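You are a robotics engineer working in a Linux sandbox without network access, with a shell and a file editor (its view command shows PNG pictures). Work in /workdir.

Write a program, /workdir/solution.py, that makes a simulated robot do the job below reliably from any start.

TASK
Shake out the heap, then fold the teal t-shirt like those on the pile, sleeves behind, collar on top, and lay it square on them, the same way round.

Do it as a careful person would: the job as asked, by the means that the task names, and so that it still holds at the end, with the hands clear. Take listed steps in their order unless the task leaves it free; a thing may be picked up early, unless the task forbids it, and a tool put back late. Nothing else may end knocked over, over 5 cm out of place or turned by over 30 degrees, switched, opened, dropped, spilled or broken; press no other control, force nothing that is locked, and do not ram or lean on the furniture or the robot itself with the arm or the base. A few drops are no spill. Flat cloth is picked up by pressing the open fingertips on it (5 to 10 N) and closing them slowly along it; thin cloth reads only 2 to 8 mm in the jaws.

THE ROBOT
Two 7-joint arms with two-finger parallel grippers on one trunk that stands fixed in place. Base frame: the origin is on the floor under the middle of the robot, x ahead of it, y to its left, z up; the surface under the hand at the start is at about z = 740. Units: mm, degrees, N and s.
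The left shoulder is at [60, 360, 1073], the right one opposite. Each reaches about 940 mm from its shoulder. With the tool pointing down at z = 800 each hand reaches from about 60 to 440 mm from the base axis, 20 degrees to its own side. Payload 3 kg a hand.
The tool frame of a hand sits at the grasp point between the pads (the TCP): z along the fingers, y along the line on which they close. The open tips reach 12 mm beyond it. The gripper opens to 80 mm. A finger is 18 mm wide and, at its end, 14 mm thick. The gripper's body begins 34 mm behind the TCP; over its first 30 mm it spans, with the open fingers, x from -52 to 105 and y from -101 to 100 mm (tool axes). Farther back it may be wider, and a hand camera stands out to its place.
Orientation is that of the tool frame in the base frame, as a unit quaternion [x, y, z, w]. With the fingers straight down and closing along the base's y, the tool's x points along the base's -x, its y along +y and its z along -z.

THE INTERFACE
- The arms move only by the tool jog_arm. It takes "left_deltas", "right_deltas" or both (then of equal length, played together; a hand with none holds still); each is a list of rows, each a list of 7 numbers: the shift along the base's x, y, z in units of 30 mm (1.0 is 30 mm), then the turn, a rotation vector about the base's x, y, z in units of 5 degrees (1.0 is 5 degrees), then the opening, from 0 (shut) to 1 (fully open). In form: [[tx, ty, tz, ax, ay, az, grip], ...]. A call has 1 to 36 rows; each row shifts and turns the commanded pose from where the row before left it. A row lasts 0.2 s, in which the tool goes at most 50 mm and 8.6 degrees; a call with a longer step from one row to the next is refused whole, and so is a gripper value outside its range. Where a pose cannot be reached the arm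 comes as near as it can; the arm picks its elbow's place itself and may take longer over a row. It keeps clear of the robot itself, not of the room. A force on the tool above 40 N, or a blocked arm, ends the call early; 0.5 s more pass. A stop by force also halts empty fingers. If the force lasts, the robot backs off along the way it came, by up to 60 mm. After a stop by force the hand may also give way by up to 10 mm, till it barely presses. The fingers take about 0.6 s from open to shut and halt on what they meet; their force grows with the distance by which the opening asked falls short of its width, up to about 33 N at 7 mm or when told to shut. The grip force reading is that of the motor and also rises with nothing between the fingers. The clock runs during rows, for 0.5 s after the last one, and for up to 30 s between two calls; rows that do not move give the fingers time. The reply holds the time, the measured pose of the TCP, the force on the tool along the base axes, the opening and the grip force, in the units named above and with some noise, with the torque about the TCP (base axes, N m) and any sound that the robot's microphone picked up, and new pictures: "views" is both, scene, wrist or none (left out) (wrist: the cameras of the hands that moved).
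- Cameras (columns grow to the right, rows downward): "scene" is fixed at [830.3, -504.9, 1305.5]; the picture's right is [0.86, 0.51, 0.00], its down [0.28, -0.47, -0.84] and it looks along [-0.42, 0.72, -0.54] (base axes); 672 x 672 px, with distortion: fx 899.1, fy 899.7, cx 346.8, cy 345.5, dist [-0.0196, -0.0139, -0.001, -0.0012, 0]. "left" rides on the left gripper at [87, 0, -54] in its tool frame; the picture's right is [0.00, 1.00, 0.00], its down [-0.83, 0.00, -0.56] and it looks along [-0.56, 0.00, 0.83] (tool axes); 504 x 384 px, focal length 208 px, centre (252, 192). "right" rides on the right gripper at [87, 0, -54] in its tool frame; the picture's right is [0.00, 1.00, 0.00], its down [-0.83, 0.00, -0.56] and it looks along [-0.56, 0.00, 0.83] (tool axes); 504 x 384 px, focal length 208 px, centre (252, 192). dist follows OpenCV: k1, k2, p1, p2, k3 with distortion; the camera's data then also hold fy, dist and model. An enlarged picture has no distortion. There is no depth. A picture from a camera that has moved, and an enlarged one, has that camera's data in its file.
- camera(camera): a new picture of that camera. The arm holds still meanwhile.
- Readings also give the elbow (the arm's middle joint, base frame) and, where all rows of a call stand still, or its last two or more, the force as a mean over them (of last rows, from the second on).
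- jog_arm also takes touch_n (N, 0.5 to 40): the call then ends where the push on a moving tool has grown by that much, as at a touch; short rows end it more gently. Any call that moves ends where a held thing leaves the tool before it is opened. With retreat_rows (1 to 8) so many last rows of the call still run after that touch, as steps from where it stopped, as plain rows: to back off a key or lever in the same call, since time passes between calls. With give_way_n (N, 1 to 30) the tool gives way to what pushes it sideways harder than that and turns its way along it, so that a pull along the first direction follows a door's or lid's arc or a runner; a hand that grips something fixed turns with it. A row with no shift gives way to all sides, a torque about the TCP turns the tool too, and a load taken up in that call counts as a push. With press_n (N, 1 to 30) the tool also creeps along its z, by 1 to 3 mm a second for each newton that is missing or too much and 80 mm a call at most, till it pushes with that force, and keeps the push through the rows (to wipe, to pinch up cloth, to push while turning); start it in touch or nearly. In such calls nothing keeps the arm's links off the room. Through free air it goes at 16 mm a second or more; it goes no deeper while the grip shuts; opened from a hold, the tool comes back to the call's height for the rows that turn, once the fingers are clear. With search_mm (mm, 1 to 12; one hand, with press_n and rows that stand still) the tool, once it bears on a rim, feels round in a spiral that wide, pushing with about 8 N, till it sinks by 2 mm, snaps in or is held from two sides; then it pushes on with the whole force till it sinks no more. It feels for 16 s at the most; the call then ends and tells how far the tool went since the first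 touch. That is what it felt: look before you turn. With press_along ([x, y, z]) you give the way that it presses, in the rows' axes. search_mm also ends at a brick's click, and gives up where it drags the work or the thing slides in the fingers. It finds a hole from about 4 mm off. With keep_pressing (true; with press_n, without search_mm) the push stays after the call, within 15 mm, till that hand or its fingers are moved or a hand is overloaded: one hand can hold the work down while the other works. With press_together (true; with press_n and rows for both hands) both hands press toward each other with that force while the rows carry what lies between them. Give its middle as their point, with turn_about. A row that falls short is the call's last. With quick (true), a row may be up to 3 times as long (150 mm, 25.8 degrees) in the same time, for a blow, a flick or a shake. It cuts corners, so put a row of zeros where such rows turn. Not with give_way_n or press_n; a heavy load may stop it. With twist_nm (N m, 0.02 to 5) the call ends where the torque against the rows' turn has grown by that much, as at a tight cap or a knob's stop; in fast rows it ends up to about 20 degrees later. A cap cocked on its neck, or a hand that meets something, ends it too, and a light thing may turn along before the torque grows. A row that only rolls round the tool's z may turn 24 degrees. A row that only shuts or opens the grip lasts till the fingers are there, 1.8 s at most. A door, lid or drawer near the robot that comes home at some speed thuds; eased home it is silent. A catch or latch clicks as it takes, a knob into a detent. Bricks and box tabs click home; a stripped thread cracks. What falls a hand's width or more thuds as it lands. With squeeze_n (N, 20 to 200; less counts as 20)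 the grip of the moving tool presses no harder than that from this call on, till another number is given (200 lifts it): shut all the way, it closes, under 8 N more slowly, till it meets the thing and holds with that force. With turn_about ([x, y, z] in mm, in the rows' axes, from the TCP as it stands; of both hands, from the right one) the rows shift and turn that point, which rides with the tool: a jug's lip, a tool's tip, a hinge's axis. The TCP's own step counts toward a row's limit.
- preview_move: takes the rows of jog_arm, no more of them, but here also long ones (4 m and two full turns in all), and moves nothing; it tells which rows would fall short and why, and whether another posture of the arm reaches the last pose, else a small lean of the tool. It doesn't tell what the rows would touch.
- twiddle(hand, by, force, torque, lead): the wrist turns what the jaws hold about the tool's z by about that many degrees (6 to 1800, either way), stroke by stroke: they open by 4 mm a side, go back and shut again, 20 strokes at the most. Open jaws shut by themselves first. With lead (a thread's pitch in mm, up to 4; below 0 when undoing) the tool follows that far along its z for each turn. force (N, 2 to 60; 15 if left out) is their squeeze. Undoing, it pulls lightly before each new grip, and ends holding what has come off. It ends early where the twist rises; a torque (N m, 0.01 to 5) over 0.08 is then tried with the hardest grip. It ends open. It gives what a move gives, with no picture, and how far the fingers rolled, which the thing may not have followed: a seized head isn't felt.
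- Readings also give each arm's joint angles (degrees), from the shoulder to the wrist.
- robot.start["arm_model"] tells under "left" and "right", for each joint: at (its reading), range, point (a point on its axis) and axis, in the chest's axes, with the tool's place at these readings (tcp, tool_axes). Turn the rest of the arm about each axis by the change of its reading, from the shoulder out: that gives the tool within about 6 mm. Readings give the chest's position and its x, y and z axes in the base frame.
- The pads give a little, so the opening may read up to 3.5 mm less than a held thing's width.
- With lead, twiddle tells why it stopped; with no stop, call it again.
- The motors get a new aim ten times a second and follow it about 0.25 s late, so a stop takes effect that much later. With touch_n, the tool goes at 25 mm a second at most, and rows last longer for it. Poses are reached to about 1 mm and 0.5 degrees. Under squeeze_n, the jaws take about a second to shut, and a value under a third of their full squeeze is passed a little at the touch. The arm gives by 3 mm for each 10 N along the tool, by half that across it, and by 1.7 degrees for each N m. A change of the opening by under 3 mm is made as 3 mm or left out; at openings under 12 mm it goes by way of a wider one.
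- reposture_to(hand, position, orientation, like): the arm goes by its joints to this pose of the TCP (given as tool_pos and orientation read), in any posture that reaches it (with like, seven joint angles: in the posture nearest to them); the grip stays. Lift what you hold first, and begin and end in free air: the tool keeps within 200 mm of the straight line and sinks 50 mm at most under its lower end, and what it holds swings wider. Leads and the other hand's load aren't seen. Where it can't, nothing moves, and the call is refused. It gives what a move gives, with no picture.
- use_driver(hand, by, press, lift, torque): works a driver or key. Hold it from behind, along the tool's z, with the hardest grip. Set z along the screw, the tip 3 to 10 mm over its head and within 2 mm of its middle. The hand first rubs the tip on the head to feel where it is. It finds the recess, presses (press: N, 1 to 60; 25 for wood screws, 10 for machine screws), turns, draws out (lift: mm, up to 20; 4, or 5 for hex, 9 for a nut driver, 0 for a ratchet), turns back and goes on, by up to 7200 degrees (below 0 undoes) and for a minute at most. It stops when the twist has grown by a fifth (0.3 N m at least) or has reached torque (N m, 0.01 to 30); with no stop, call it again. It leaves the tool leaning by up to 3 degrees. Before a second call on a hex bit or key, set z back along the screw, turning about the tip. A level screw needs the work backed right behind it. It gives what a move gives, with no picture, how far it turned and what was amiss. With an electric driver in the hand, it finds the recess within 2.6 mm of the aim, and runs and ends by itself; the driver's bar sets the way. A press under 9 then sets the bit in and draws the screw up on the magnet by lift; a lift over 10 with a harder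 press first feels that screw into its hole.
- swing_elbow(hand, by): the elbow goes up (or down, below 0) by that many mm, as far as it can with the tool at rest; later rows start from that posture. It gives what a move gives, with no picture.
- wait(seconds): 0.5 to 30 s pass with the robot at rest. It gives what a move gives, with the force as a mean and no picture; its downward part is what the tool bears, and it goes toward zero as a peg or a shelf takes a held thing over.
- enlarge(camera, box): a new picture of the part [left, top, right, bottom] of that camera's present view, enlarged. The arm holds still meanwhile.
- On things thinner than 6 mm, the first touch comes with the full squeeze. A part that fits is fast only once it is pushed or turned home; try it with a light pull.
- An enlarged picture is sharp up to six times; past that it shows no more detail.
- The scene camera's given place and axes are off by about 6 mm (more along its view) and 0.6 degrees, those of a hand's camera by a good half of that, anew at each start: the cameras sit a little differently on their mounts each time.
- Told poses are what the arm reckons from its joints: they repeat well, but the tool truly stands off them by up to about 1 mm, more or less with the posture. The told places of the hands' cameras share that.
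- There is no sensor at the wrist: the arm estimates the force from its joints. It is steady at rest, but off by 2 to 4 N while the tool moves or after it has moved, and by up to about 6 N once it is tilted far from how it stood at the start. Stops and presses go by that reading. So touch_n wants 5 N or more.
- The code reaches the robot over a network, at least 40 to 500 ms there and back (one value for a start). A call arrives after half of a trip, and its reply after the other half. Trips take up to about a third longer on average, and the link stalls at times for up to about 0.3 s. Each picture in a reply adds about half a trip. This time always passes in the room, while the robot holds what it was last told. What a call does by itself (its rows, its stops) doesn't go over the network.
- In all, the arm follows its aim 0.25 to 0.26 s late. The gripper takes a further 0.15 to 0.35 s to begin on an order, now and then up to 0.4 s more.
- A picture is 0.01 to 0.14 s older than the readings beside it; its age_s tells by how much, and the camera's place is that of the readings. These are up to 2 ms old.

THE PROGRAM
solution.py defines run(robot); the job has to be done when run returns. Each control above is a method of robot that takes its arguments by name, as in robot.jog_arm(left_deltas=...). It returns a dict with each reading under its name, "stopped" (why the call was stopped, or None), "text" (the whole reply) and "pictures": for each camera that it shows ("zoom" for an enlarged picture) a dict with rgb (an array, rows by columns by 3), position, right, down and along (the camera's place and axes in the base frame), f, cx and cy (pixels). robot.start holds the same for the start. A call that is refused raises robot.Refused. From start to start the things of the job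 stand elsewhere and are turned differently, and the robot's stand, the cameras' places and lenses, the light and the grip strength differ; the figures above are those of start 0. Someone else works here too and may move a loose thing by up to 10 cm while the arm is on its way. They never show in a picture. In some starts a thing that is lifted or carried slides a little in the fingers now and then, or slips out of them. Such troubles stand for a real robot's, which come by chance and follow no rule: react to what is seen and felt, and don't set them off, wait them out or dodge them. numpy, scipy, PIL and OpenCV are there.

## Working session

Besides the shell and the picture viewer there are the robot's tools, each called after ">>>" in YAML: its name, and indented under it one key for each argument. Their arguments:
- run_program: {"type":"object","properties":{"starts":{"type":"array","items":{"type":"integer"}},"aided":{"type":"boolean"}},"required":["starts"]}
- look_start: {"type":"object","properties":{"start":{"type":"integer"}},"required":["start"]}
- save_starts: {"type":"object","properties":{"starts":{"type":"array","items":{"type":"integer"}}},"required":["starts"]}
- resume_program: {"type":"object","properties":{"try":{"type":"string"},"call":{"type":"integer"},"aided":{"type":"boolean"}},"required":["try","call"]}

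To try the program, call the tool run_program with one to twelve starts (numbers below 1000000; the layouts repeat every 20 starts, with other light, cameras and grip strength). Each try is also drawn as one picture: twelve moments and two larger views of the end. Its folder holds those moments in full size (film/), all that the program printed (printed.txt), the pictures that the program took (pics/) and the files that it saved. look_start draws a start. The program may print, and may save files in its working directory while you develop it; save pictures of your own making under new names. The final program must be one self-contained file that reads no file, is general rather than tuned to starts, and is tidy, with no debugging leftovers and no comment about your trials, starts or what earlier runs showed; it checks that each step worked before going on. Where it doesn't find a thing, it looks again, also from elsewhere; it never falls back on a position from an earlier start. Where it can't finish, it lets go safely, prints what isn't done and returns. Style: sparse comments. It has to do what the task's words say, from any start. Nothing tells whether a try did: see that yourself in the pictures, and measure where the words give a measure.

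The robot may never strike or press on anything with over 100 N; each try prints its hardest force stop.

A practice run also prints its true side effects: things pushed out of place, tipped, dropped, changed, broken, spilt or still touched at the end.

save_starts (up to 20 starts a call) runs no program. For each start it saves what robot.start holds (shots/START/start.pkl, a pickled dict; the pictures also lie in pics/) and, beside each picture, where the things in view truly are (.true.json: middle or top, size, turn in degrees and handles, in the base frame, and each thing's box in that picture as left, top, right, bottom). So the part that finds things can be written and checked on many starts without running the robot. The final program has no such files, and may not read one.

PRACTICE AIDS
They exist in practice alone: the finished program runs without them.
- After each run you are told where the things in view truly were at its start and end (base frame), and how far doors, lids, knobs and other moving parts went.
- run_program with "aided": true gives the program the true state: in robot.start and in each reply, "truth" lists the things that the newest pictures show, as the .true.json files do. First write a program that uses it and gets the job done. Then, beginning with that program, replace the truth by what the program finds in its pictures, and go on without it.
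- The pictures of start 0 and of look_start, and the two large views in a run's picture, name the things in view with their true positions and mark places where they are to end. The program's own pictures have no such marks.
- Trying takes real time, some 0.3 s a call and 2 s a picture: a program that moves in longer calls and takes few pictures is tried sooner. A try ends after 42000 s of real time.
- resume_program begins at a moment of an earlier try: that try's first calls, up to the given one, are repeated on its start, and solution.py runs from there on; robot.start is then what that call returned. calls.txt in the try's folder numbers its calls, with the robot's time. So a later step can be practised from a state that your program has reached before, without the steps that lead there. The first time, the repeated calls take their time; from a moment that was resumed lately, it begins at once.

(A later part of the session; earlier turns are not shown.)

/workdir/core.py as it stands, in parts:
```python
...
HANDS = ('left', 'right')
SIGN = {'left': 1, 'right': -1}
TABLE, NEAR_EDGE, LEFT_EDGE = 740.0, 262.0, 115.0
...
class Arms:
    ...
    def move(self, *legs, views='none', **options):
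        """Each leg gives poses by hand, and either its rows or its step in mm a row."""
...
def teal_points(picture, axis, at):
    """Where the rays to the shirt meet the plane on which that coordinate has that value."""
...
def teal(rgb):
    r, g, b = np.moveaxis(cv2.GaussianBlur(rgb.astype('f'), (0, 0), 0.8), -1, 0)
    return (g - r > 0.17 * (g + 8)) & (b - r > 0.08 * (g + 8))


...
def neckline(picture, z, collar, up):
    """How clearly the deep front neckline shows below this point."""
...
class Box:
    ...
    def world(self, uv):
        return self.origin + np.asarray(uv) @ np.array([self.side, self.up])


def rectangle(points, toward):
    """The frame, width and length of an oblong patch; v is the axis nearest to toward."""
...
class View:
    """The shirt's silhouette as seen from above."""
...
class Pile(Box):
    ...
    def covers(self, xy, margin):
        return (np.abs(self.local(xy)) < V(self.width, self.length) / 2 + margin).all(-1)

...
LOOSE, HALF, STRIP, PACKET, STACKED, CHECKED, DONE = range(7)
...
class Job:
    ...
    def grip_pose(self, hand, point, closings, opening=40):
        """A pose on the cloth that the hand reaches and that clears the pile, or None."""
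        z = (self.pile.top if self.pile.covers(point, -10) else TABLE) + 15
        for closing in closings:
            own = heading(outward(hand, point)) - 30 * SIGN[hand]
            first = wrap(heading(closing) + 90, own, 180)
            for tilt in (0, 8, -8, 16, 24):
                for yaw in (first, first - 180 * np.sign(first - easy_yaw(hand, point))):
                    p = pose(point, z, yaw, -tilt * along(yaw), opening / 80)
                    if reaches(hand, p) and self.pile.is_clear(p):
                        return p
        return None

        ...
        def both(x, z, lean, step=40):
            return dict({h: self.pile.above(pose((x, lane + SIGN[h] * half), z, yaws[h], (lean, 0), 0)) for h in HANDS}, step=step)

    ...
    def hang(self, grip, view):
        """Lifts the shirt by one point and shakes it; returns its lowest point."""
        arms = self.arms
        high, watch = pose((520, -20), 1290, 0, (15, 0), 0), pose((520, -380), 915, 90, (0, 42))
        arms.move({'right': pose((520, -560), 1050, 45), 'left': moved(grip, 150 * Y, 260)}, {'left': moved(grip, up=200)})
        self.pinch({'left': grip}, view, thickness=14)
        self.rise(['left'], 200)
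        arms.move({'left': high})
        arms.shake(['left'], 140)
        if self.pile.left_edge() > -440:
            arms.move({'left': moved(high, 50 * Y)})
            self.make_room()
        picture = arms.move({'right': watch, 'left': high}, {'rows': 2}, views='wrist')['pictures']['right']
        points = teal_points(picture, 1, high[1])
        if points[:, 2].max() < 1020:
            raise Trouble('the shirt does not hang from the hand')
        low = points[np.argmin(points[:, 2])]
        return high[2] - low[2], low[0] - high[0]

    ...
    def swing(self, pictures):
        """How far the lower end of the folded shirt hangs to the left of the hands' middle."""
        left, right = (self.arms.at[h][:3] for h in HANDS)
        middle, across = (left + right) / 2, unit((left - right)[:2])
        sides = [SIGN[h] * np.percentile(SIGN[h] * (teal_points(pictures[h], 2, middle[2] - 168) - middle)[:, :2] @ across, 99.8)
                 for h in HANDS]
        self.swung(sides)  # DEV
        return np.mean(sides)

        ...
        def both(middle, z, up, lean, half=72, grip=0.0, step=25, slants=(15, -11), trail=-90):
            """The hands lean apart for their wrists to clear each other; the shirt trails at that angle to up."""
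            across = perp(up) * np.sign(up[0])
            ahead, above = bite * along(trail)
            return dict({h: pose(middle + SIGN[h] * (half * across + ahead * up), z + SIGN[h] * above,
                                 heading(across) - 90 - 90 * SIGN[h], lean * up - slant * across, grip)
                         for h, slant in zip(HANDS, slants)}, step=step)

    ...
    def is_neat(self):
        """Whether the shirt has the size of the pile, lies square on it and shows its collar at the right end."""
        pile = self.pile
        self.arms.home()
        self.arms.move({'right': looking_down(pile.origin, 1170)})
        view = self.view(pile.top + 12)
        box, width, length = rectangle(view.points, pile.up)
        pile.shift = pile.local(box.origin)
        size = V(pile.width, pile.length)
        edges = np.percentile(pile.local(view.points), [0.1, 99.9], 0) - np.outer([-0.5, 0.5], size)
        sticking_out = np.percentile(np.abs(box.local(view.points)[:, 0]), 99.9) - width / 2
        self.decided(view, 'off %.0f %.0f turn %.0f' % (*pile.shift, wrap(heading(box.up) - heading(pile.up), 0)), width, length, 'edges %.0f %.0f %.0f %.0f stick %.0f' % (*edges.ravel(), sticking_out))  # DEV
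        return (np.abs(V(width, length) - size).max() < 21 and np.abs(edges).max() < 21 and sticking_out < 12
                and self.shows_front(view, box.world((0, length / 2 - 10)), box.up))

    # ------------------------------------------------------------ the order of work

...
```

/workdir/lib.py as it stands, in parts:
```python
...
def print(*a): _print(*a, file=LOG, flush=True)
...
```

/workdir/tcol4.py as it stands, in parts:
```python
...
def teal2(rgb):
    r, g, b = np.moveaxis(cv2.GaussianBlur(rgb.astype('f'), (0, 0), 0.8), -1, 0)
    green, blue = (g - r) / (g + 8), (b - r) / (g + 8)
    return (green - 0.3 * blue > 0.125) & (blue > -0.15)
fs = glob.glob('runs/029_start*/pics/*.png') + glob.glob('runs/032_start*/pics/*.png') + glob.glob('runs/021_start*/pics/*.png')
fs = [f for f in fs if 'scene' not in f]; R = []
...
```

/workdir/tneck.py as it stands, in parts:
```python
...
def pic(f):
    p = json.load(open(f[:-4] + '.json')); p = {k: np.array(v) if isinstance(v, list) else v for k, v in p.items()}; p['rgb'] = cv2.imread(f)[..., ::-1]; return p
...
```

```bash
cd /workdir; cat tneck.py; python3 tneck.py 032 2>&1 | tail -40; cat troute.py; grep '^==' runs/032_start63/log.txt; grep -n 'slid' runs/032_*/log.txt | cut -c1-200
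```

```text
import sys, glob, json, cv2, numpy as np
from core import *
def pic(f):
    p = json.load(open(f[:-4] + '.json')); p = {k: np.array(v) if isinstance(v, list) else v for k, v in p.items()}; p['rgb'] = cv2.imread(f)[..., ::-1]; return p
if __name__ == '__main__':
  for d in sorted(glob.glob(f'runs/{sys.argv[1]}_start*')):
    p = pic(sorted(glob.glob(d + '/pics/*_zoom.png'))[-1]); v = View(p, 801); box, w, l = rectangle(v.points, X)
    print(d, '%.2f %.2f' % tuple(neckline(p, 801, box.world((0, s * (l / 2 - 10))), s * box.up) for s in (1, -1)))
runs/032_start61 0.14 0.15
runs/032_start63 0.63 0.15
runs/032_start66 0.95 0.14
runs/032_start67 0.93 0.21
runs/032_start68 0.92 0.14
runs/032_start70 0.97 0.14
runs/032_start71 0.88 0.13
runs/032_start72 0.95 0.21
runs/032_start73 0.93 0.12
runs/032_start75 0.65 0.19
runs/032_start76 0.95 0.14
runs/032_start79 0.11 0.09
import pickle, numpy as np
from core import *
P = pickle.load(open('piles.pkl', 'rb'))
for k in sorted(P):
    c, d = P[k]; p = Pile(Box(V(*c[:2]), along(d)), 189, 229, 789); out = f'{k:2d} {c[:2]} {d:4.0f} le {p.left_edge():.0f}'; mins = []
    def go(t, d):
        global out
        r = p.route(t, d); p.place(r[-1]); out += ' -> %.0f %.0f %.0f' % (*p.origin, heading(p.up))
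        mins.append(min(b.world((u, -140))[0] for b in r for u in (120, -120)))
    if p.left_edge() > -440: go(V(470, p.origin[1] - 455 - p.left_edge()), heading(p.up)); out += ' (le %.0f)' % p.left_edge()
    go(STACKING_PLACE, 8)
    far = pose(p.world((-72, 165)), 789 + 255, heading(p.up) - 90, 15 * p.up - 14 * perp(p.up)); near = pose(p.world((72, -112)), 831, heading(p.up) + 90, -3 * perp(p.up))
    out += ' leans %s %s board y %.0f' % (eased('left', far)[4:6].round(), eased('right', near)[4:6].round(), max(p.world((-120, v))[1] for v in (-140, 70)))
    go(p.home.origin, heading(p.home.up))
    print(out, 'err %.0f %.0f' % (dist(p.origin, p.home.origin), heading(p.up) - d), 'minx %.0f' % min(mins))
== pile 428.3 -493.4 dir -2.0 size 187.9 228.6 top 794.2 ([427.0, -494.0, 779.0], -3.0)
== top00 area 30 fit inf o=-220,0 up=0 fold 90 -280 False False
== slid to 439 -556 dir -0 (aim 470 -553 -2) [([437.0, -556.0, 779.0], -1.0)]
== hang [430. -24.]
== top01 area 106 fit 0.049 o=268,-226 up=35 fold 49 92 False True
== top02 area 104 fit 0.040 o=669,-83 up=-173 fold -93 -302 True True
== top03 area 147 fit 0.030 o=729,-112 up=-178 fold 90 -280 spread
== front False
== top04 area 114 fit 0.020 o=731,-114 up=-178 fold -179 -97
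== top05 area 83 193.6 436.1
== top06 area 41 192.0 222.3
== slid to 450 -379 dir 10 (aim 465 -372 8) [([449.0, -379.0, 779.0], 9.0)]
== top07 area 41 192.1 222.2
== swing 4.0 sides 100 -92 w 6.8 6.6 [  19.   10. -220.]
== top08 area 41 off -6 7 turn 2 191.1 224.8 edges -10 9 -3 7 stick 2
== front True
== neat True
== TROUBLE the shirt does not lie neatly on the pile
== top09 area 55 fit inf o=-220,0 up=0 fold 90 -280 False False
== TROUBLE the cloth is out of reach
== top10 area 55 fit inf o=-220,0 up=0 fold 90 -280 False False
== TROUBLE the cloth is out of reach
== top11 area 55 fit inf o=-220,0 up=0 fold 90 -280 False False
== TROUBLE the cloth is out of reach
== top12 area 55 fit inf o=-220,0 up=0 fold 90 -280 False False
== TROUBLE the cloth is out of reach
== top13 area 55 fit inf o=-220,0 up=0 fold 90 -280 False False
== TROUBLE the cloth is out of reach
== top14 area 55 fit inf o=-220,0 up=0 fold 90 -280 False False
== TROUBLE the cloth is out of reach
== top15 area 55 fit inf o=-220,0 up=0 fold 90 -280 False False
== TROUBLE the cloth is out of reach
== TROUBLE the pile is not in sight
== Not done: the shirt is not folded and on the pile.
runs/032_start61/log.txt:115:105 attempt.slide_pile jog_ t=247(4) |560 300 1080 F3 w80.0 q1,126 |465 -722 759 F2 w80.0 q-10,97
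runs/032_start61/log.txt:116:106 attempt.slide_pile jog_ t=256(10) |560 300 1080 F1 w80.0 q1,126 |459 -499 760 F4 w80.0 q-1,132
runs/032_start61/log.txt:117:107 attempt.slide_pile jog_ t=258(2) |560 300 1080 F3 w80.0 q1,126 |462 -523 968 F1 w80.0 q-6,131
runs/032_start61/log.txt:120:== slid to 451 -381 dir 10 (aim 465 -372 8) [([449.0, -380.0, 779.0], 9.0)]
runs/032_start61/log.txt:215:184 return_pile.slide_pile jog_ t=369(3) |560 300 1080 F3 w80.0 q4,126 |437 -217 759 F3 w77.7 q7,139
runs/032_start61/log.txt:216:185 return_pile.slide_pile jog_ t=378(42) |560 300 1080 F2 w80.0 q4,126 |450 -429 760 F10 w79.8 q-11,147
runs/032_start61/log.txt:217:186 return_pile.slide_pile jog_ t=380(7) |560 299 1080 F1 w80.0 q4,126 |446 -406 967 F3 w80.0 q-6,156
runs/032_start63/log.txt:29:27 make_room.slide_pile jog_ t=41(83) |520 30 1291 F2 w3.1 q15,96 |449 -330 758 F3 w80.1 q5,142
runs/032_start63/log.txt:30:28 make_room.slide_pile jog_ t=45(74) |520 30 1291 F2 w3.1 q15,96 |454 -428 760 F6 w80.1 q-3,144
runs/032_start63/log.txt:31:29 make_room.slide_pile jog_ t=47(31) |520 30 1291 F1 w3.1 q15,96 |455 -403 968 F3 w80.1 q2,150
runs/032_start63/log.txt:34:== slid to 439 -556 dir -0 (aim 470 -553 -2) [([437.0, -556.0, 779.0], -1.0)]
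runs/032_start63/log.txt:125:114 attempt.slide_pile jog_ t=256(3) |560 300 1080 F2 w80.1 q0,126 |433 -719 759 F3 w79.6 q-24,105
runs/032_start63/log.txt:126:115 attempt.slide_pile jog_ t=265(11) |560 300 1080 F2 w80.1 q0,126 |468 -498 760 F6 w79.6 q-16,129
runs/032_start63/log.txt:127:116 attempt.slide_pile jog_ t=267(1) |560 299 1080 F2 w80.1 q0,126 |472 -523 966 F2 w79.6 q-23,129
runs/032_start63/log.txt:130:== slid to 450 -379 dir 10 (aim 465 -372 8) [([449.0, -379.0, 779.0], 9.0)]
runs/032_start63/log.txt:225:193 return_pile.slide_pile jog_ t=378(4) |560 300 1079 F2 w77.7 q6,126 |458 -212 760 F1 w80.1 q6,136
runs/032_start63/log.txt:226:194 return_pile.slide_pile jog_ t=385(56) |560 300 1079 F2 w77.7 q6,126 |479 -367 759 F6 w80.1 q-5,139
runs/032_start63/log.txt:227:195 return_pile.slide_pile jog_ t=386(8) |560 300 1079 F2 w77.7 q6,126 |480 -344 967 F2 w80.1 q1,143
runs/032_start66/log.txt:112:102 attempt.slide_pile jog_ t=248(4) |560 300 1080 F2 w80.0 q1,126 |460 -734 759 F1 w80.0 q-10,97
runs/032_start66/log.txt:113:103 attempt.slide_pile jog_ t=258(11) |560 300 1080 F2 w80.0 q1,126 |466 -499 759 F6 w80.0 q-1,131
runs/032_start66/log.txt:114:104 attempt.slide_pile jog_ t=260(2) |560 300 1080 F2 w80.0 q1,126 |469 -522 968 F2 w80.0 q-6,130
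runs/032_start66/log.txt:117:== slid to 455 -373 dir 8 (aim 465 -372 8) [([463.0, -377.0, 779.0], 7.0)]
runs/032_start66/log.txt:149:132 return_pile.slide_pile jog_ t=319(4) |561 301 1081 F2 w77.4 q4,126 |448 -209 759 F2 w77.8 q7,136
runs/032_start66/log.txt:150:133 return_pile.slide_pile jog_ t=329(54) |561 301 1081 F1 w77.4 q4,126 |457 -441 760 F6 w80.0 q-12,145
runs/032_start66/log.txt:151:134 return_pile.slide_pile jog_ t=331(9) |561 300 1081 F1 w77.4 q4,126 |454 -417 967 F2 w80.0 q-7,154
runs/032_start66/log.txt:154:== slid to 462 -566 dir 12 (aim 455 -569 6) [([470.0, -569.0, 779.0], 8.0)]
runs/032_start67/log.txt:26:24 make_room.slide_pile jog_ t=49(93) |520 29 1290 F3 w3.1 q-1,96 |536 -339 758 F3 w80.0 q-0,122
runs/032_start67/log.txt:27:25 make_room.slide_pile jog_ t=55(88) |520 29 1290 F2 w3.1 q-1,96 |500 -473 760 F6 w79.8 q-9,132
runs/032_start67/log.txt:28:26 make_room.slide_pile jog_ t=57(23) |520 29 1290 F2 w3.1 q-1,96 |509 -451 967 F1 w80.0 q-5,134
runs/032_start67/log.txt:31:== slid to 440 -590 dir -20 (aim 470 -585 -22) [([443.0, -589.0, 779.0], -21.0)]
runs/032_start67/log.txt:122:111 attempt.slide_pile jog_ t=280(4) |560 300 1080 F1 w79.6 q1,126 |395 -749 759 F2 w80.0 q-26,111
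runs/032_start67/log.txt:123:112 attempt.slide_pile jog_ t=291(13) |560 300 1080 F2 w79.6 q1,126 |496 -495 760 F5 w80.0 q-16,125
runs/032_start67/log.txt:124:113 attempt.slide_pile jog_ t=293(2) |560 300 1080 F2 w79.6 q1,126 |499 -520 968 F1 w80.0 q-22,125
runs/032_start67/log.txt:127:== slid to 454 -382 dir 11 (aim 465 -372 8) [([456.0, -380.0, 779.0], 11.0)]
runs/032_start67/log.txt:156:139 return_pile.slide_pile jog_ t=352(4) |560 299 1080 F3 w78.0 q9,126 |461 -215 759 F1 w77.7 q18,135
runs/032_start67/log.txt:157:140 return_pile.slide_pile jog_ t=360(56) |560 299 1080 F2 w78.0 q9,126 |521 -368 760 F6 w80.0 q9,130
runs/032_start67/log.txt:158:141 return_pile.slide_pile jog_ t=362(8) |560 299 1080 F2 w78.0 q9,126 |523 -343 967 F2 w80.0 q15,133
runs/032_start67/log.txt:161:== slid to 459 -492 dir -9 (aim 461 -486 -22) [([464.0, -490.0, 779.0], -8.0)]
runs/032_start68/log.txt:113:103 attempt.slide_pile jog_ t=244(3) |560 300 1080 F3 w80.1 q1,126 |447 -767 758 F3 w80.1 q-25,90
runs/032_start68/log.txt:114:104 attempt.slide_pile jog_ t=255(15) |560 300 1080 F1 w80.1 q1,126 |447 -498 760 F5 w79.8 q-16,133
runs/032_start68/log.txt:115:105 attempt.slide_pile jog_ t=257(1) |560 300 1080 F1 w80.1 q1,126 |450 -523 967 F3 w80.1 q-23,133
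runs/032_start68/log.txt:118:== slid to 438 -375 dir 10 (aim 465 -372 8) [([446.0, -377.0, 779.0], 9.0)]
runs/032_start68/log.txt:146:130 return_pile.slide_pile jog_ t=310(4) |561 301 1081 F2 w77.7 q13,126 |426 -212 759 F2 w78.0 q20,139
runs/032_start68/log.txt:147:131 return_pile.slide_pile jog_ t=322(94) |561 301 1081 F1 w77.7 q13,126 |438 -475 760 F4 w77.7 q-1,147
runs/032_start68/log.txt:148:132 return_pile.slide_pile jog_ t=324(8) |561 301 1081 F1 w77.7 q13,126 |435 -449 968 F2 w78.0 q2,158
runs/032_start68/log.txt:151:== slid to 448 -601 dir 13 (aim 438 -602 7) [([456.0, -603.0, 779.0], 9.0)]
runs/032_start70/log.txt:137:125 attempt.slide_pile jog_ t=332(4) |560 300 1080 F3 w79.7 q1,126 |419 -739 758 F2 w80.0 q-21,104
runs/032_start70/log.txt:138:126 attempt.slide_pile jog_ t=343(13) |560 300 1080 F3 w79.7 q1,126 |463 -496 760 F5 w80.0 q-11,131
runs/032_start70/log.txt:139:127 attempt.slide_pile jog_ t=345(2) |560 300 1080 F2 w79.7 q1,126 |467 -521 967 F1 w80.0 q-17,130
runs/032_start70/log.txt:142:== slid to 444 -379 dir 10 (aim 465 -372 8) [([450.0, -377.0, 779.0], 9.0)]
runs/032_start70/log.txt:172:154 return_pile.slide_pile jog_ t=404(3) |560 301 1080 F4 w80.0 q4,126 |442 -212 759 F2 w77.8 q7,138
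runs/032_start70/log.txt:173:155 return_pile.slide_pile jog_ t=415(55) |560 301 1080 F4 w80.0 q4,126 |458 -449 760 F4 w77.8 q-11,144
runs/032_start70/log.txt:174:156 return_pile.slide_pile jog_ t=417(4) |560 300 1080 F4 w80.0 q4,126 |458 -426 967 F3 w77.8 q-6,151
runs/032_start70/log.txt:177:== slid to 432 -580 dir 1 (aim 429 -575 -2) [([440.0, -578.0, 779.0], 1.0)]
runs/032_start71/log.txt:29:27 make_room.slide_pile jog_ t=59(71) |519 30 1289 F1 w3.4 q16,97 |398 -396 757 F1 w80.0 q3,156
runs/032_start71/log.txt:30:28 make_room.slide_pile jog_ t=63(37) |519 30 1289 F1 w3.4 q16,97 |431 -466 760 F3 w80.0 q-3,150
runs/032_start71/log.txt:31:29 make_room.slide_pile jog_ t=66(18) |519 29 1289 F2 w3.4 q16,97 |420 -444 967 F2 w80.0 q-3,165
runs/032_start71/log.txt:34:== slid to 476 -589 dir 26 (aim 470 -588 24) [([478.0, -587.0, 779.0], 25.0)]
runs/032_start71/log.txt:213:194 attempt.slide_pile jog_ t=557(3) |560 300 1080 F2 w80.0 q1,126 |520 -753 759 F3 w80.0 q-21,72
runs/032_start71/log.txt:214:195 attempt.slide_pile jog_ t=569(11) |560 300 1080 F2 w80.0 q1,126 |431 -504 760 F7 w80.0 q-18,135
runs/032_start71/log.txt:215:196 attempt.slide_pile jog_ t=571(2) |560 300 1080 F2 w80.0 q1,126 |434 -526 967 F2 w80.0 q-25,135
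runs/032_start71/log.txt:218:== slid to 450 -382 dir 7 (aim 465 -372 8) [([452.0, -380.0, 779.0], 6.0)]
runs/032_start71/log.txt:249:223 return_pile.slide_pile jog_ t=638(3) |561 300 1081 F2 w77.8 q12,126 |423 -218 758 F1 w80.0 q22,139
runs/032_start71/log.txt:250:224 return_pile.slide_pile jog_ t=647(43) |561 300 1081 F2 w77.8 q12,126 |410 -438 761 F6 w80.0 q2,154
runs/032_start71/log.txt:251:225 return_pile.slide_pile jog_ t=650(5) |561 300 1081 F2 w77.8 q12,126 |399 -416 967 F1 w80.0 q2,167
runs/032_start71/log.txt:254:== slid to 489 -549 dir 30 (aim 452 -552 24) [([492.0, -545.0, 779.0], 30.0)]
runs/032_start72/log.txt:29:27 make_room.slide_pile jog_ t=45(128) |520 30 1290 F3 w3.9 q14,96 |434 -375 758 F2 w80.0 q-0,147
runs/032_start72/log.txt:30:28 make_room.slide_pile jog_ t=49(80) |520 30 1290 F3 w3.9 q14,96 |440 -427 760 F8 w80.0 q-5,147
runs/032_start72/log.txt:31:29 make_room.slide_pile jog_ t=51(32) |521 30 1289 F3 w3.9 q14,96 |439 -405 968 F3 w80.0 q-0,155
runs/032_start72/log.txt:34:== slid to 440 -562 dir 6 (aim 470 -555 3) [([443.0, -556.0, 779.0], 5.0)]
runs/032_start72/log.txt:121:110 attempt.slide_pile jog_ t=270(3) |560 300 1080 F1 w79.6 q1,126 |446 -724 760 F1 w80.0 q-24,100
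runs/032_start72/log.txt:122:111 attempt.slide_pile jog_ t=280(11) |560 300 1080 F1 w79.6 q1,126 |451 -498 760 F5 w79.8 q-16,132
runs/032_start72/log.txt:123:112 attempt.slide_pile jog_ t=282(2) |560 300 1080 F1 w79.6 q1,126 |455 -522 967 F2 w80.0 q-23,132
runs/032_start72/log.txt:126:== slid to 441 -385 dir 11 (aim 465 -372 8) [([444.0, -379.0, 779.0], 9.0)]
runs/032_start72/log.txt:223:190 return_pile.slide_pile jog_ t=411(4) |560 300 1079 F1 w80.0 q11,126 |434 -219 758 F4 w80.0 q7,140
runs/032_start72/log.txt:224:191 return_pile.slide_pile jog_ t=419(61) |560 300 1079 F2 w80.0 q11,126 |450 -412 759 F4 w80.0 q-10,146
runs/032_start72/log.txt:225:192 return_pile.slide_pile jog_ t=421(8) |560 300 1079 F1 w80.0 q11,126 |448 -388 966 F2 w80.0 q-5,153
runs/032_start73/log.txt:113:103 attempt.slide_pile jog_ t=248(3) |560 300 1080 F1 w80.1 q1,126 |482 -739 759 F2 w80.1 q-22,93
runs/032_start73/log.txt:114:104 attempt.slide_pile jog_ t=258(13) |560 300 1081 F2 w80.1 q1,126 |475 -500 760 F9 w79.8 q-16,128
runs/032_start73/log.txt:115:105 attempt.slide_pile jog_ t=260(1) |560 300 1080 F2 w80.1 q1,126 |478 -521 967 F4 w80.1 q-23,128
runs/032_start73/log.txt:118:== slid to 464 -381 dir 10 (aim 465 -372 8) [([467.0, -380.0, 779.0], 9.0)]
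runs/032_start73/log.txt:147:131 return_pile.slide_pile jog_ t=318(4) |560 300 1080 F3 w77.8 q11,126 |458 -218 758 F3 w77.8 q18,135
runs/032_start73/log.txt:148:132 return_pile.slide_pile jog_ t=328(91) |560 301 1080 F2 w77.8 q11,126 |503 -450 761 F6 w80.1 q2,137
runs/032_start73/log.txt:149:133 return_pile.slide_pile jog_ t=330(7) |560 300 1080 F2 w77.8 q11,126 |502 -424 968 F2 w80.1 q7,144
runs/032_start73/log.txt:152:== slid to 484 -579 dir 4 (aim 484 -576 2) [([487.0, -578.0, 779.0], 3.0)]
runs/032_start75/log.txt:26:24 make_room.slide_pile jog_ t=55(56) |519 29 1291 F1 w2.9 q1,96 |535 -367 759 F1 w79.9 q-2,126
runs/032_start75/log.txt:27:25 make_room.slide_pile jog_ t=60(52) |519 29 1291 F2 w2.9 q1,96 |514 -454 760 F4 w79.9 q-8,132
runs/032_start75/log.txt:28:26 make_room.slide_pile jog_ t=61(25) |520 29 1291 F3 w2.9 q1,96 |520 -431 967 F2 w79.9 q-3,135
runs/032_start75/log.txt:31:== slid to 475 -578 dir -11 (aim 470 -574 -14) [([478.0, -577.0, 779.0], -12.0)]
runs/032_start75/log.txt:118:107 attempt.slide_pile jog_ t=274(4) |560 300 1080 F4 w79.9 q0,126 |448 -741 760 F2 w79.9 q-10,104
runs/032_start75/log.txt:119:108 attempt.slide_pile jog_ t=285(13) |560 300 1080 F2 w79.9 q0,126 |489 -496 759 F5 w79.9 q0,127
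runs/032_start75/log.txt:120:109 attempt.slide_pile jog_ t=287(2) |560 300 1080 F4 w79.9 q0,126 |492 -521 967 F3 w79.9 q-4,126
runs/032_start75/log.txt:123:== slid to 466 -375 dir 6 (aim 465 -372 8) [([468.0, -374.0, 779.0], 6.0)]
runs/032_start75/log.txt:155:137 return_pile.slide_pile jog_ t=342(3) |560 300 1080 F4 w77.8 q6,126 |489 -208 758 F2 w77.8 q4,130
runs/032_start75/log.txt:156:138 return_pile.slide_pile jog_ t=351(73) |561 300 1080 F5 w77.8 q6,126 |551 -410 760 F5 w79.9 q-5,125
runs/032_start75/log.txt:157:139 return_pile.slide_pile jog_ t=353(7) |561 300 1080 F3 w77.8 q6,126 |556 -387 967 F3 w79.9 q-2,126
runs/032_start75/log.txt:160:== slid to 475 -525 dir -15 (aim 483 -523 -14) [([478.0, -524.0, 779.0], -13.0)]
runs/032_start76/log.txt:28:26 make_room.slide_pile jog_ t=48(58) |520 29 1288 F2 w3.4 q15,96 |466 -304 759 F4 w80.0 q5,139
runs/032_start76/log.txt:29:27 make_room.slide_pile jog_ t=53(51) |521 30 1288 F2 w3.4 q15,96 |479 -422 759 F7 w80.0 q-4,140
runs/032_start76/log.txt:30:28 make_room.slide_pile jog_ t=55(16) |521 29 1288 F1 w3.4 q15,96 |479 -398 967 F2 w80.0 q2,147
runs/032_start76/log.txt:33:== slid to 469 -553 dir 2 (aim 470 -549 0) [([470.0, -552.0, 779.0], 1.0)]
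runs/032_start76/log.txt:120:109 attempt.slide_pile jog_ t=268(3) |560 300 1080 F2 w80.0 q2,126 |468 -717 759 F4 w80.0 q-23,100
runs/032_start76/log.txt:121:110 attempt.slide_pile jog_ t=278(10) |560 300 1080 F1 w80.0 q2,126 |475 -498 760 F7 w80.0 q-15,128
runs/032_start76/log.txt:122:111 attempt.slide_pile jog_ t=280(2) |560 300 1080 F2 w80.0 q2,126 |480 -523 966 F3 w80.0 q-22,128
runs/032_start76/log.txt:125:== slid to 462 -379 dir 9 (aim 465 -372 8) [([463.0, -377.0, 779.0], 8.0)]
runs/032_start76/log.txt:155:137 return_pile.slide_pile jog_ t=338(4) |560 299 1079 F1 w77.6 q7,126 |471 -211 759 F2 w80.0 q20,132
runs/032_start76/log.txt:156:138 return_pile.slide_pile jog_ t=344(54) |560 299 1079 F2 w77.6 q7,126 |490 -343 760 F6 w80.0 q12,136
runs/032_start76/log.txt:157:139 return_pile.slide_pile jog_ t=346(8) |560 299 1079 F2 w77.6 q7,126 |491 -317 967 F2 w80.0 q19,140
runs/032_start76/log.txt:160:== slid to 454 -474 dir -2 (aim 453 -468 0) [([456.0, -473.0, 779.0], -1.0)]
runs/032_start79/log.txt:239:218 attempt.slide_pile jog_ t=563(3) |560 300 1080 F1 w80.0 q1,126 |459 -733 759 F1 w79.6 q-23,99
runs/032_start79/log.txt:240:219 attempt.slide_pile jog_ t=573(10) |560 300 1080 F1 w80.0 q1,126 |477 -498 759 F6 w79.8 q-16,128
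runs/032_start79/log.txt:241:220 attempt.slide_pile jog_ t=575(1) |560 300 1080 F1 w80.0 q1,126 |480 -523 967 F1 w79.6 q-23,128
runs/032_start79/log.txt:244:== slid to 453 -378 dir 13 (aim 465 -372 8) [([452.0, -378.0, 779.0], 12.0)]
runs/032_start79/log.txt:325:294 make_room.slide_pile jog_ t=735(22) |519 30 1291 F1 w4.2 q23,96 |429 -214 759 F1 w80.0 q10,140
runs/032_start79/log.txt:326:295 make_room.slide_pile jog_ t=745(40) |519 31 1291 F1 w4.2 q23,96 |454 -447 760 F3 w79.9 q-10,146
runs/032_start79/log.txt:327:296 make_room.slide_pile jog_ t=747(10) |519 30 1291 F1 w4.2 q23,96 |450 -421 966 F1 w80.0 q-6,157
runs/032_start79/log.txt:330:== slid to 474 -574 dir 15 (aim 470 -572 13) [([475.0, -574.0, 779.0], 13.0)]
```

```bash
cd /workdir; grep '^==' runs/032_start61/log.txt | cut -c1-160; ls runs/032_start61/pics | grep zoom | tail -12; python3 - <<'E'
import glob, cv2, numpy as np
from core import *
from tneck import pic
ims=[]
for d,k in (('61',None),('63',None),('75',None)):
  for f in sorted(glob.glob(f'runs/032_start{d}/pics/*_zoom.png')):
    p = pic(f)
    if abs(p['position'][2]-1170)>5: continue
    v = View(p, 801); box, w, l = rectangle(v.points, X)
    print(f, '%.2f %.2f' % tuple(neckline(p, 801, box.world((0, s * (l / 2 - 10))), s * box.up) for s in (1, -1)))
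    ims.append(cv2.resize(p['rgb'][...,::-1],(500,int(500*p['rgb'].shape[0]/p['rgb'].shape[1]))))
h=max(i.shape[0] for i in ims)
cv2.imwrite('pics/m.png', np.hstack([np.pad(i,((0,h-i.shape[0]),(0,0),(0,0))) for i in ims[:6]]))
E
```

```text
== pile 454.1 -557.6 dir 8.8 size 187.5 227.3 top 792.1 ([453.0, -556.0, 779.0], 8.0)
== top00 area 30 fit inf o=-220,0 up=0 fold 90 -280 False False
== hang [473.  43.]
== top01 area 104 fit 0.048 o=271,-268 up=36 fold 49 100 False True
== top02 area 106 fit 0.040 o=677,-106 up=-175 fold -92 -312 True True
== top03 area 141 fit 0.033 o=737,-113 up=179 fold 90 -280 spread
== front False
== top04 area 112 fit 0.024 o=739,-112 up=179 fold 178 -91
== top05 area 82 191.2 432.0
== top06 area 41 190.6 222.0
== slid to 451 -381 dir 10 (aim 465 -372 8) [([449.0, -380.0, 779.0], 9.0)]
== top07 area 41 190.6 222.0
== swing 4.8 sides 111 -101 w 7.4 7.6 [  19.   -0. -227.]
== top08 area 42 off -0 8 turn -0 193.5 221.6 edges -6 10 6 7 stick 3
== front False
== neat False
== TROUBLE the shirt does not lie neatly on the pile
== top09 area 55 fit inf o=-220,0 up=0 fold 90 -280 False False
== TROUBLE the cloth is out of reach
== top10 area 55 fit inf o=-220,0 up=0 fold 90 -280 False False
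== TROUBLE the cloth is out of reach
== top11 area 55 fit inf o=-220,0 up=0 fold 90 -280 False False
== TROUBLE the cloth is out of reach
== top12 area 55 fit inf o=-220,0 up=0 fold 90 -280 False False
== TROUBLE the cloth is out of reach
== top13 area 55 fit inf o=-220,0 up=0 fold 90 -280 False False
== TROUBLE the cloth is out of reach
== top14 area 55 fit inf o=-220,0 up=0 fold 90 -280 False False
== TROUBLE the cloth is out of reach
== top15 area 55 fit inf o=-220,0 up=0 fold 90 -280 False False
== TROUBLE the cloth is out of reach
== TROUBLE the pile is not in sight
== Not done: the shirt is not folded and on the pile.
198_zoom.json
198_zoom.png
201_zoom.json
201_zoom.png
205_zoom.json
205_zoom.png
208_zoom.json
208_zoom.png
213_zoom.json
213_zoom.png
216_zoom.json
216_zoom.png
runs/032_start61/pics/163_zoom.png 0.14 0.17
runs/032_start61/pics/164_zoom.png 0.12 0.13
runs/032_start63/pics/172_zoom.png 0.58 0.14
runs/032_start63/pics/173_zoom.png 0.56 0.16
runs/032_start75/pics/167_zoom.png 0.45 0.20
runs/032_start75/pics/168_zoom.png 0.65 0.19
```

View /workdir/pics/m.png

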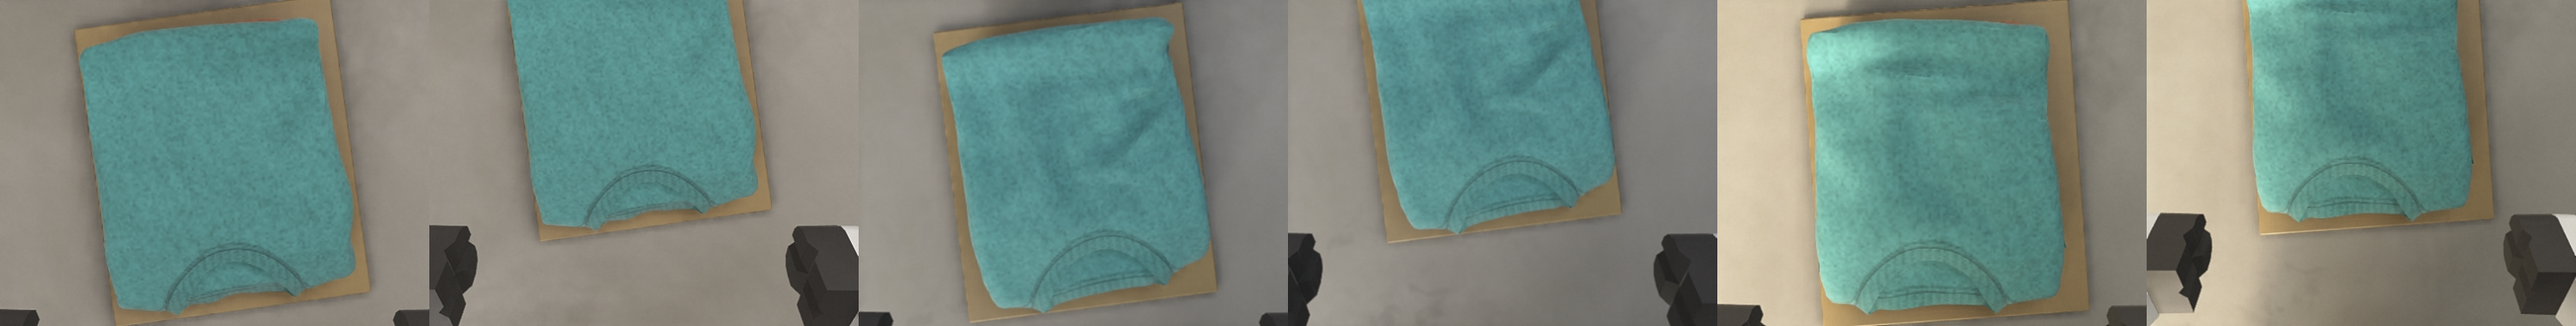

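```bash
cd /workdir; python3 - <<'E'
import glob, cv2, numpy as np
from core import *
from tneck import pic
for d in sorted(glob.glob('runs/032_start*')+glob.glob('runs/029_start*')):
  last=None
  for f in sorted(glob.glob(f'{d}/pics/*_zoom.png')):
    p = pic(f)
    if abs(p['position'][2]-1170)>5: continue
    try: v = View(p, 801)
    except Trouble: continue
    box, w, l = rectangle(v.points, X)
    print(f[5:], '%d %d'%(w,l), ' | '.join('%.2f %.2f' % tuple(neckline(p, 801, box.world((0, s * (l / 2 + o))), s * box.up) for s in (1, -1)) for o in (-10, 0, 8)))
E
```

```text
029_start40/pics/172_zoom.png 182 228 0.79 0.19 | 0.79 0.19 | 0.79 0.19
029_start42/pics/183_zoom.png 191 231 0.86 0.13 | 0.86 0.13 | 0.86 0.13
029_start43/pics/181_zoom.png 195 230 0.85 0.16 | 0.85 0.16 | 0.85 0.16
029_start44/pics/169_zoom.png 195 235 0.93 0.15 | 0.93 0.13 | 0.93 0.13
029_start45/pics/177_zoom.png 195 230 0.95 0.15 | 0.95 0.15 | 0.95 0.15
029_start47/pics/293_zoom.png 178 222 0.97 0.15 | 0.97 0.15 | 0.97 0.15
029_start49/pics/181_zoom.png 180 224 0.93 0.19 | 0.93 0.19 | 0.93 0.19
029_start51/pics/180_zoom.png 191 231 0.81 0.20 | 0.90 0.20 | 0.90 0.17
029_start54/pics/198_zoom.png 189 238 0.94 0.18 | 0.94 0.18 | 0.94 0.17
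029_start56/pics/187_zoom.png 184 229 0.91 0.19 | 0.91 0.18 | 0.91 0.18
029_start57/pics/169_zoom.png 185 227 0.92 0.18 | 0.92 0.18 | 0.92 0.18
029_start58/pics/168_zoom.png 183 225 0.88 0.18 | 0.88 0.18 | 0.88 0.18
032_start61/pics/163_zoom.png 195 223 0.14 0.17 | 0.86 0.17 | 0.97 0.17
032_start61/pics/164_zoom.png 196 207 0.12 0.13 | 0.92 0.11 | 0.94 0.10
032_start63/pics/172_zoom.png 193 228 0.58 0.14 | 0.80 0.13 | 0.80 0.11
032_start63/pics/173_zoom.png 195 210 0.56 0.16 | 0.76 0.14 | 0.76 0.14
032_start66/pics/162_zoom.png 191 225 0.91 0.15 | 0.91 0.15 | 0.91 0.15
032_start66/pics/163_zoom.png 190 210 0.95 0.14 | 0.95 0.15 | 0.95 0.15
032_start67/pics/171_zoom.png 185 226 0.95 0.14 | 0.95 0.14 | 0.95 0.14
032_start67/pics/172_zoom.png 189 203 0.93 0.21 | 0.93 0.18 | 0.93 0.13
032_start68/pics/161_zoom.png 190 222 0.91 0.27 | 0.91 0.27 | 0.91 0.27
032_start68/pics/162_zoom.png 190 209 0.92 0.14 | 0.92 0.13 | 0.92 0.13
032_start70/pics/188_zoom.png 195 225 0.99 0.15 | 0.99 0.15 | 0.99 0.15
032_start70/pics/189_zoom.png 196 206 0.97 0.14 | 0.97 0.10 | 0.97 0.10
032_start71/pics/264_zoom.png 205 241 0.94 0.23 | 0.94 0.23 | 0.94 0.13
032_start71/pics/265_zoom.png 205 201 0.88 0.13 | 0.88 0.13 | 0.88 0.13
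032_start72/pics/169_zoom.png 192 217 0.94 0.15 | 0.94 0.15 | 0.94 0.15
032_start72/pics/170_zoom.png 194 197 0.92 0.16 | 0.92 0.15 | 0.92 0.12
032_start73/pics/160_zoom.png 191 226 0.91 0.17 | 0.91 0.17 | 0.91 0.17
032_start73/pics/161_zoom.png 195 206 0.93 0.12 | 0.93 0.11 | 0.93 0.11
032_start75/pics/167_zoom.png 181 219 0.45 0.20 | 0.88 0.20 | 0.88 0.20
032_start75/pics/168_zoom.png 182 192 0.65 0.19 | 0.88 0.19 | 0.88 0.16
032_start76/pics/168_zoom.png 194 226 0.95 0.14 | 0.95 0.15 | 0.95 0.15
032_start76/pics/169_zoom.png 195 201 0.95 0.14 | 0.95 0.14 | 0.95 0.14
032_start79/pics/308_zoom.png 162 274 0.00 0.35 | 0.00 0.13 | 0.00 0.04
```

```bash
cd /workdir; cp core.py core_v3.py; python3 - <<'E'
s=open('core.py').read()
def rep(a,b):
    global s
    assert s.count(a)==1,(a,s.count(a))
    s=s.replace(a,b)
rep("""    return (g - r > 0.17 * (g + 8)) & (b - r > 0.08 * (g + 8))
""","""    green, blue = (g - r) / (g + 8), (b - r) / (g + 8)
    return (green - 0.3 * blue > 0.125) & (blue > -0.15)
""")
rep("""        sides = [SIGN[h] * np.percentile(SIGN[h] * (teal_points(pictures[h], 2, middle[2] - 168) - middle)[:, :2] @ across, 99.8)
                 for h in HANDS]
""","""        try:
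            points = {h: teal_points(pictures[h], 2, middle[2] - 168) - middle for h in HANDS}
        except Trouble:
            return 0.0
        sides = [SIGN[h] * np.percentile(SIGN[h] * points[h][:, :2] @ across, 99.8) for h in HANDS]
""")
rep("""thickness=14)
        arms.move(both(fold + 48 * up""","""thickness=14)
        self.stage = LOOSE  # if it drops on the way, it has to be folded anew
        arms.move(both(fold + 48 * up""")
rep("z = (self.pile.top if self.pile.covers(point, -10) else TABLE) + 15","z = self.pile.top + 24 if self.pile.covers(point, -10) else TABLE + 15")
rep("box.world((0, length / 2 - 10)), box.up))\n\n    # ----","box.world((0, length / 2 + 3)), box.up))\n\n    # ----")
open('core.py','w').write(s)
E
grep '^==' runs/032_start71/log.txt | cut -c1-140; grep '^==' runs/032_start79/log.txt | cut -c1-140; grep '^==' runs/029_start47/log.txt | cut -c1-140
```

```text
== pile 452.1 -551.8 dir 24.0 size 189.2 229.1 top 795.3 ([454.0, -549.0, 779.0], 23.0)
== top00 area 29 fit inf o=-220,0 up=0 fold 90 -280 False False
== slid to 476 -589 dir 26 (aim 470 -588 24) [([478.0, -587.0, 779.0], 25.0)]
== hang [437. -11.]
== top01 area 53 fit inf o=-220,0 up=0 fold 90 -280 False False
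== hang [429.  63.]
== top02 area 79 fit 0.060 o=324,-334 up=79 fold 8 20 False False
== hang [519. -22.]
== top03 area 102 fit 0.025 o=249,-298 up=42 fold 46 100 False True
== top04 area 108 fit 0.041 o=668,-102 up=-175 fold -93 -313 True True
== top05 area 146 fit 0.027 o=734,-112 up=179 fold 90 -280 spread
== front True
== hang [455. -40.]
== top06 area 112 fit 0.023 o=650,-73 up=-173 fold -98 -315 True True
== top07 area 140 fit 0.042 o=727,-118 up=-179 fold 90 -280 spread
== front False
== top08 area 111 fit 0.039 o=730,-118 up=178 fold 179 -94
== top09 area 85 202.6 429.1
== top10 area 41 195.8 223.3
== slid to 450 -382 dir 7 (aim 465 -372 8) [([452.0, -380.0, 779.0], 6.0)]
== top11 area 41 195.7 223.3
== swing 5.4 sides 108 -97 w 7.9 7.5 [   9.   -5. -221.]
== swing 4.2 sides 106 -97 w 7.9 7.5 [   8.   -9. -220.]
== top12 area 45 off -1 -0 turn -1 201.9 237.6 edges -8 -6 7 6 stick 2
== front True
== neat True
== slid to 489 -549 dir 30 (aim 452 -552 24) [([492.0, -545.0, 779.0], 30.0)]
== The shirt lies folded on the pile.
== pile 465.5 -567.6 dir 0.1 size 188.5 227.1 top 790.6 ([466.0, -568.0, 779.0], -1.0)
== top00 area 21 fit inf o=-220,0 up=0 fold 90 -280 False False
== hang [383.  14.]
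== top01 area 94 fit 0.156 o=226,30 up=-34 fold 129 107 False False
== hang [482. -25.]
== top02 area 61 fit 0.302 o=328,87 up=-88 fold -179 0 False False
== hang [493.  48.]
== top03 area 91 fit 0.043 o=234,-12 up=-39 fold 132 120 False True
== top04 area 108 fit 0.056 o=685,-146 up=178 fold -90 -325 True True
== top05 area 141 fit 0.029 o=735,-110 up=-179 fold 90 -280 spread
== front True
== hang [458.  -5.]
== top06 area 68 fit 0.212 o=130,-177 up=33 fold 55 183 False False
== hang [502. -14.]
== top07 area 95 fit 0.031 o=220,-20 up=-36 fold 132 114 False True
== top08 area 108 fit 0.049 o=681,-146 up=178 fold -89 -319 True True
== top09 area 140 fit 0.032 o=735,-114 up=-179 fold 90 -280 spread
== front False
== top10 area 109 fit 0.024 o=736,-112 up=178 fold -179 -90
== top11 area 78 181.1 431.3
== top12 area 38 182.6 220.2
== slid to 453 -378 dir 13 (aim 465 -372 8) [([452.0, -378.0, 779.0], 12.0)]
== top13 area 38 182.5 220.0
== TROUBLE the shirt does not hang where it should
== top14 area 35 180.7 210.6
== swing -0.4 sides 117 -118 w 6.1 7.8 [ 16.  -3. -26.]
== top15 area 39 off -18 14 turn 11 161.2 274.8 edges -50 -4 -5 31 stick 27
== neat False
== TROUBLE the shirt does not lie neatly on the pile
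== top16 area 52 fit inf o=-220,0 up=0 fold 90 -280 False False
== top17 area 40 fit inf o=-220,0 up=0 fold 90 -280 False False
== slid to 474 -574 dir 15 (aim 470 -572 13) [([475.0, -574.0, 779.0], 13.0)]
== hang [436.   8.]
== top18 area 83 fit 0.068 o=482,57 up=-116 fold -155 -115 False False
== hang [481. -18.]
== top19 area 80 fit 0.057 o=481,11 up=-125 fold -144 -133 False False
== hang [479. -73.]
== top20 area 60 fit 0.277 o=321,-379 up=85 fold 0 0 False False
== hang [471. -64.]
== top21 area 89 fit 0.026 o=481,27 up=-116 fold -153 -126 False False
== hang [460. -63.]
== top22 area 83 fit 0.066 o=451,41 up=-114 fold -155 -117 False False
== hang [468. -33.]
== top23 area 89 fit 0.021 o=219,36 up=-60 fold 152 125 False False
== hang [472. -86.]
== limit
== Not done: the shirt is not folded and on the pile.
== pile 455.9 -482.2 dir -22.1 size 187.8 228.4 top 786.0 ([464.0, -486.0, 779.0], -23.0)
== top00 area 29 fit inf o=-220,0 up=0 fold 90 -280 False False
== slid to 434 -588 dir -20 (aim 470 -585 -22) [([442.0, -591.0, 779.0], -21.0)]
== hang [436. -23.]
== top01 area 60 fit 0.361 o=285,-348 up=84 fold 0 0 False False
== hang [469. -66.]
== top02 area 58 fit 0.318 o=329,-340 up=91 fold 0 0 False False
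== hang [464.  63.]
== top03 area 64 fit 0.266 o=348,-337 up=88 fold 0 0 False False
== hang [435.  83.]
== top04 area 62 fit 0.297 o=369,-325 up=91 fold 0 0 False False
== hang [496. -40.]
== top05 area 99 fit 0.035 o=606,-131 up=-175 fold -89 -286 True True
== top06 area 125 fit 0.033 o=780,-113 up=-179 fold 90 47 False True
== top07 area 110 fit 0.057 o=673,-84 up=-174 fold -94 -334 True True
== top08 area 139 fit 0.042 o=730,-108 up=-177 fold 90 -280 spread
== front False
== top09 area 111 fit 0.035 o=733,-107 up=-179 fold -179 -95
== top10 area 74 177.2 425.7
== top11 area 36 177.2 213.4
== slid to 459 -377 dir 9 (aim 465 -372 8) [([467.0, -379.0, 779.0], 8.0)]
== top12 area 36 176.6 213.0
== swing -6.1 sides 81 -93 w 7.4 6.7 [  16.  -29. -210.]
== swing -3.2 sides 84 -90 w 7.4 6.7 [  13.  -21. -211.]
== top13 area 39 off -0 -3 turn -0 179.2 224.2 over l/near/r/far -2 1 -3 -3
== slid to 456 -486 dir -9 (aim 456 -482 -22) [([468.0, -489.0, 779.0], -9.0)]
```

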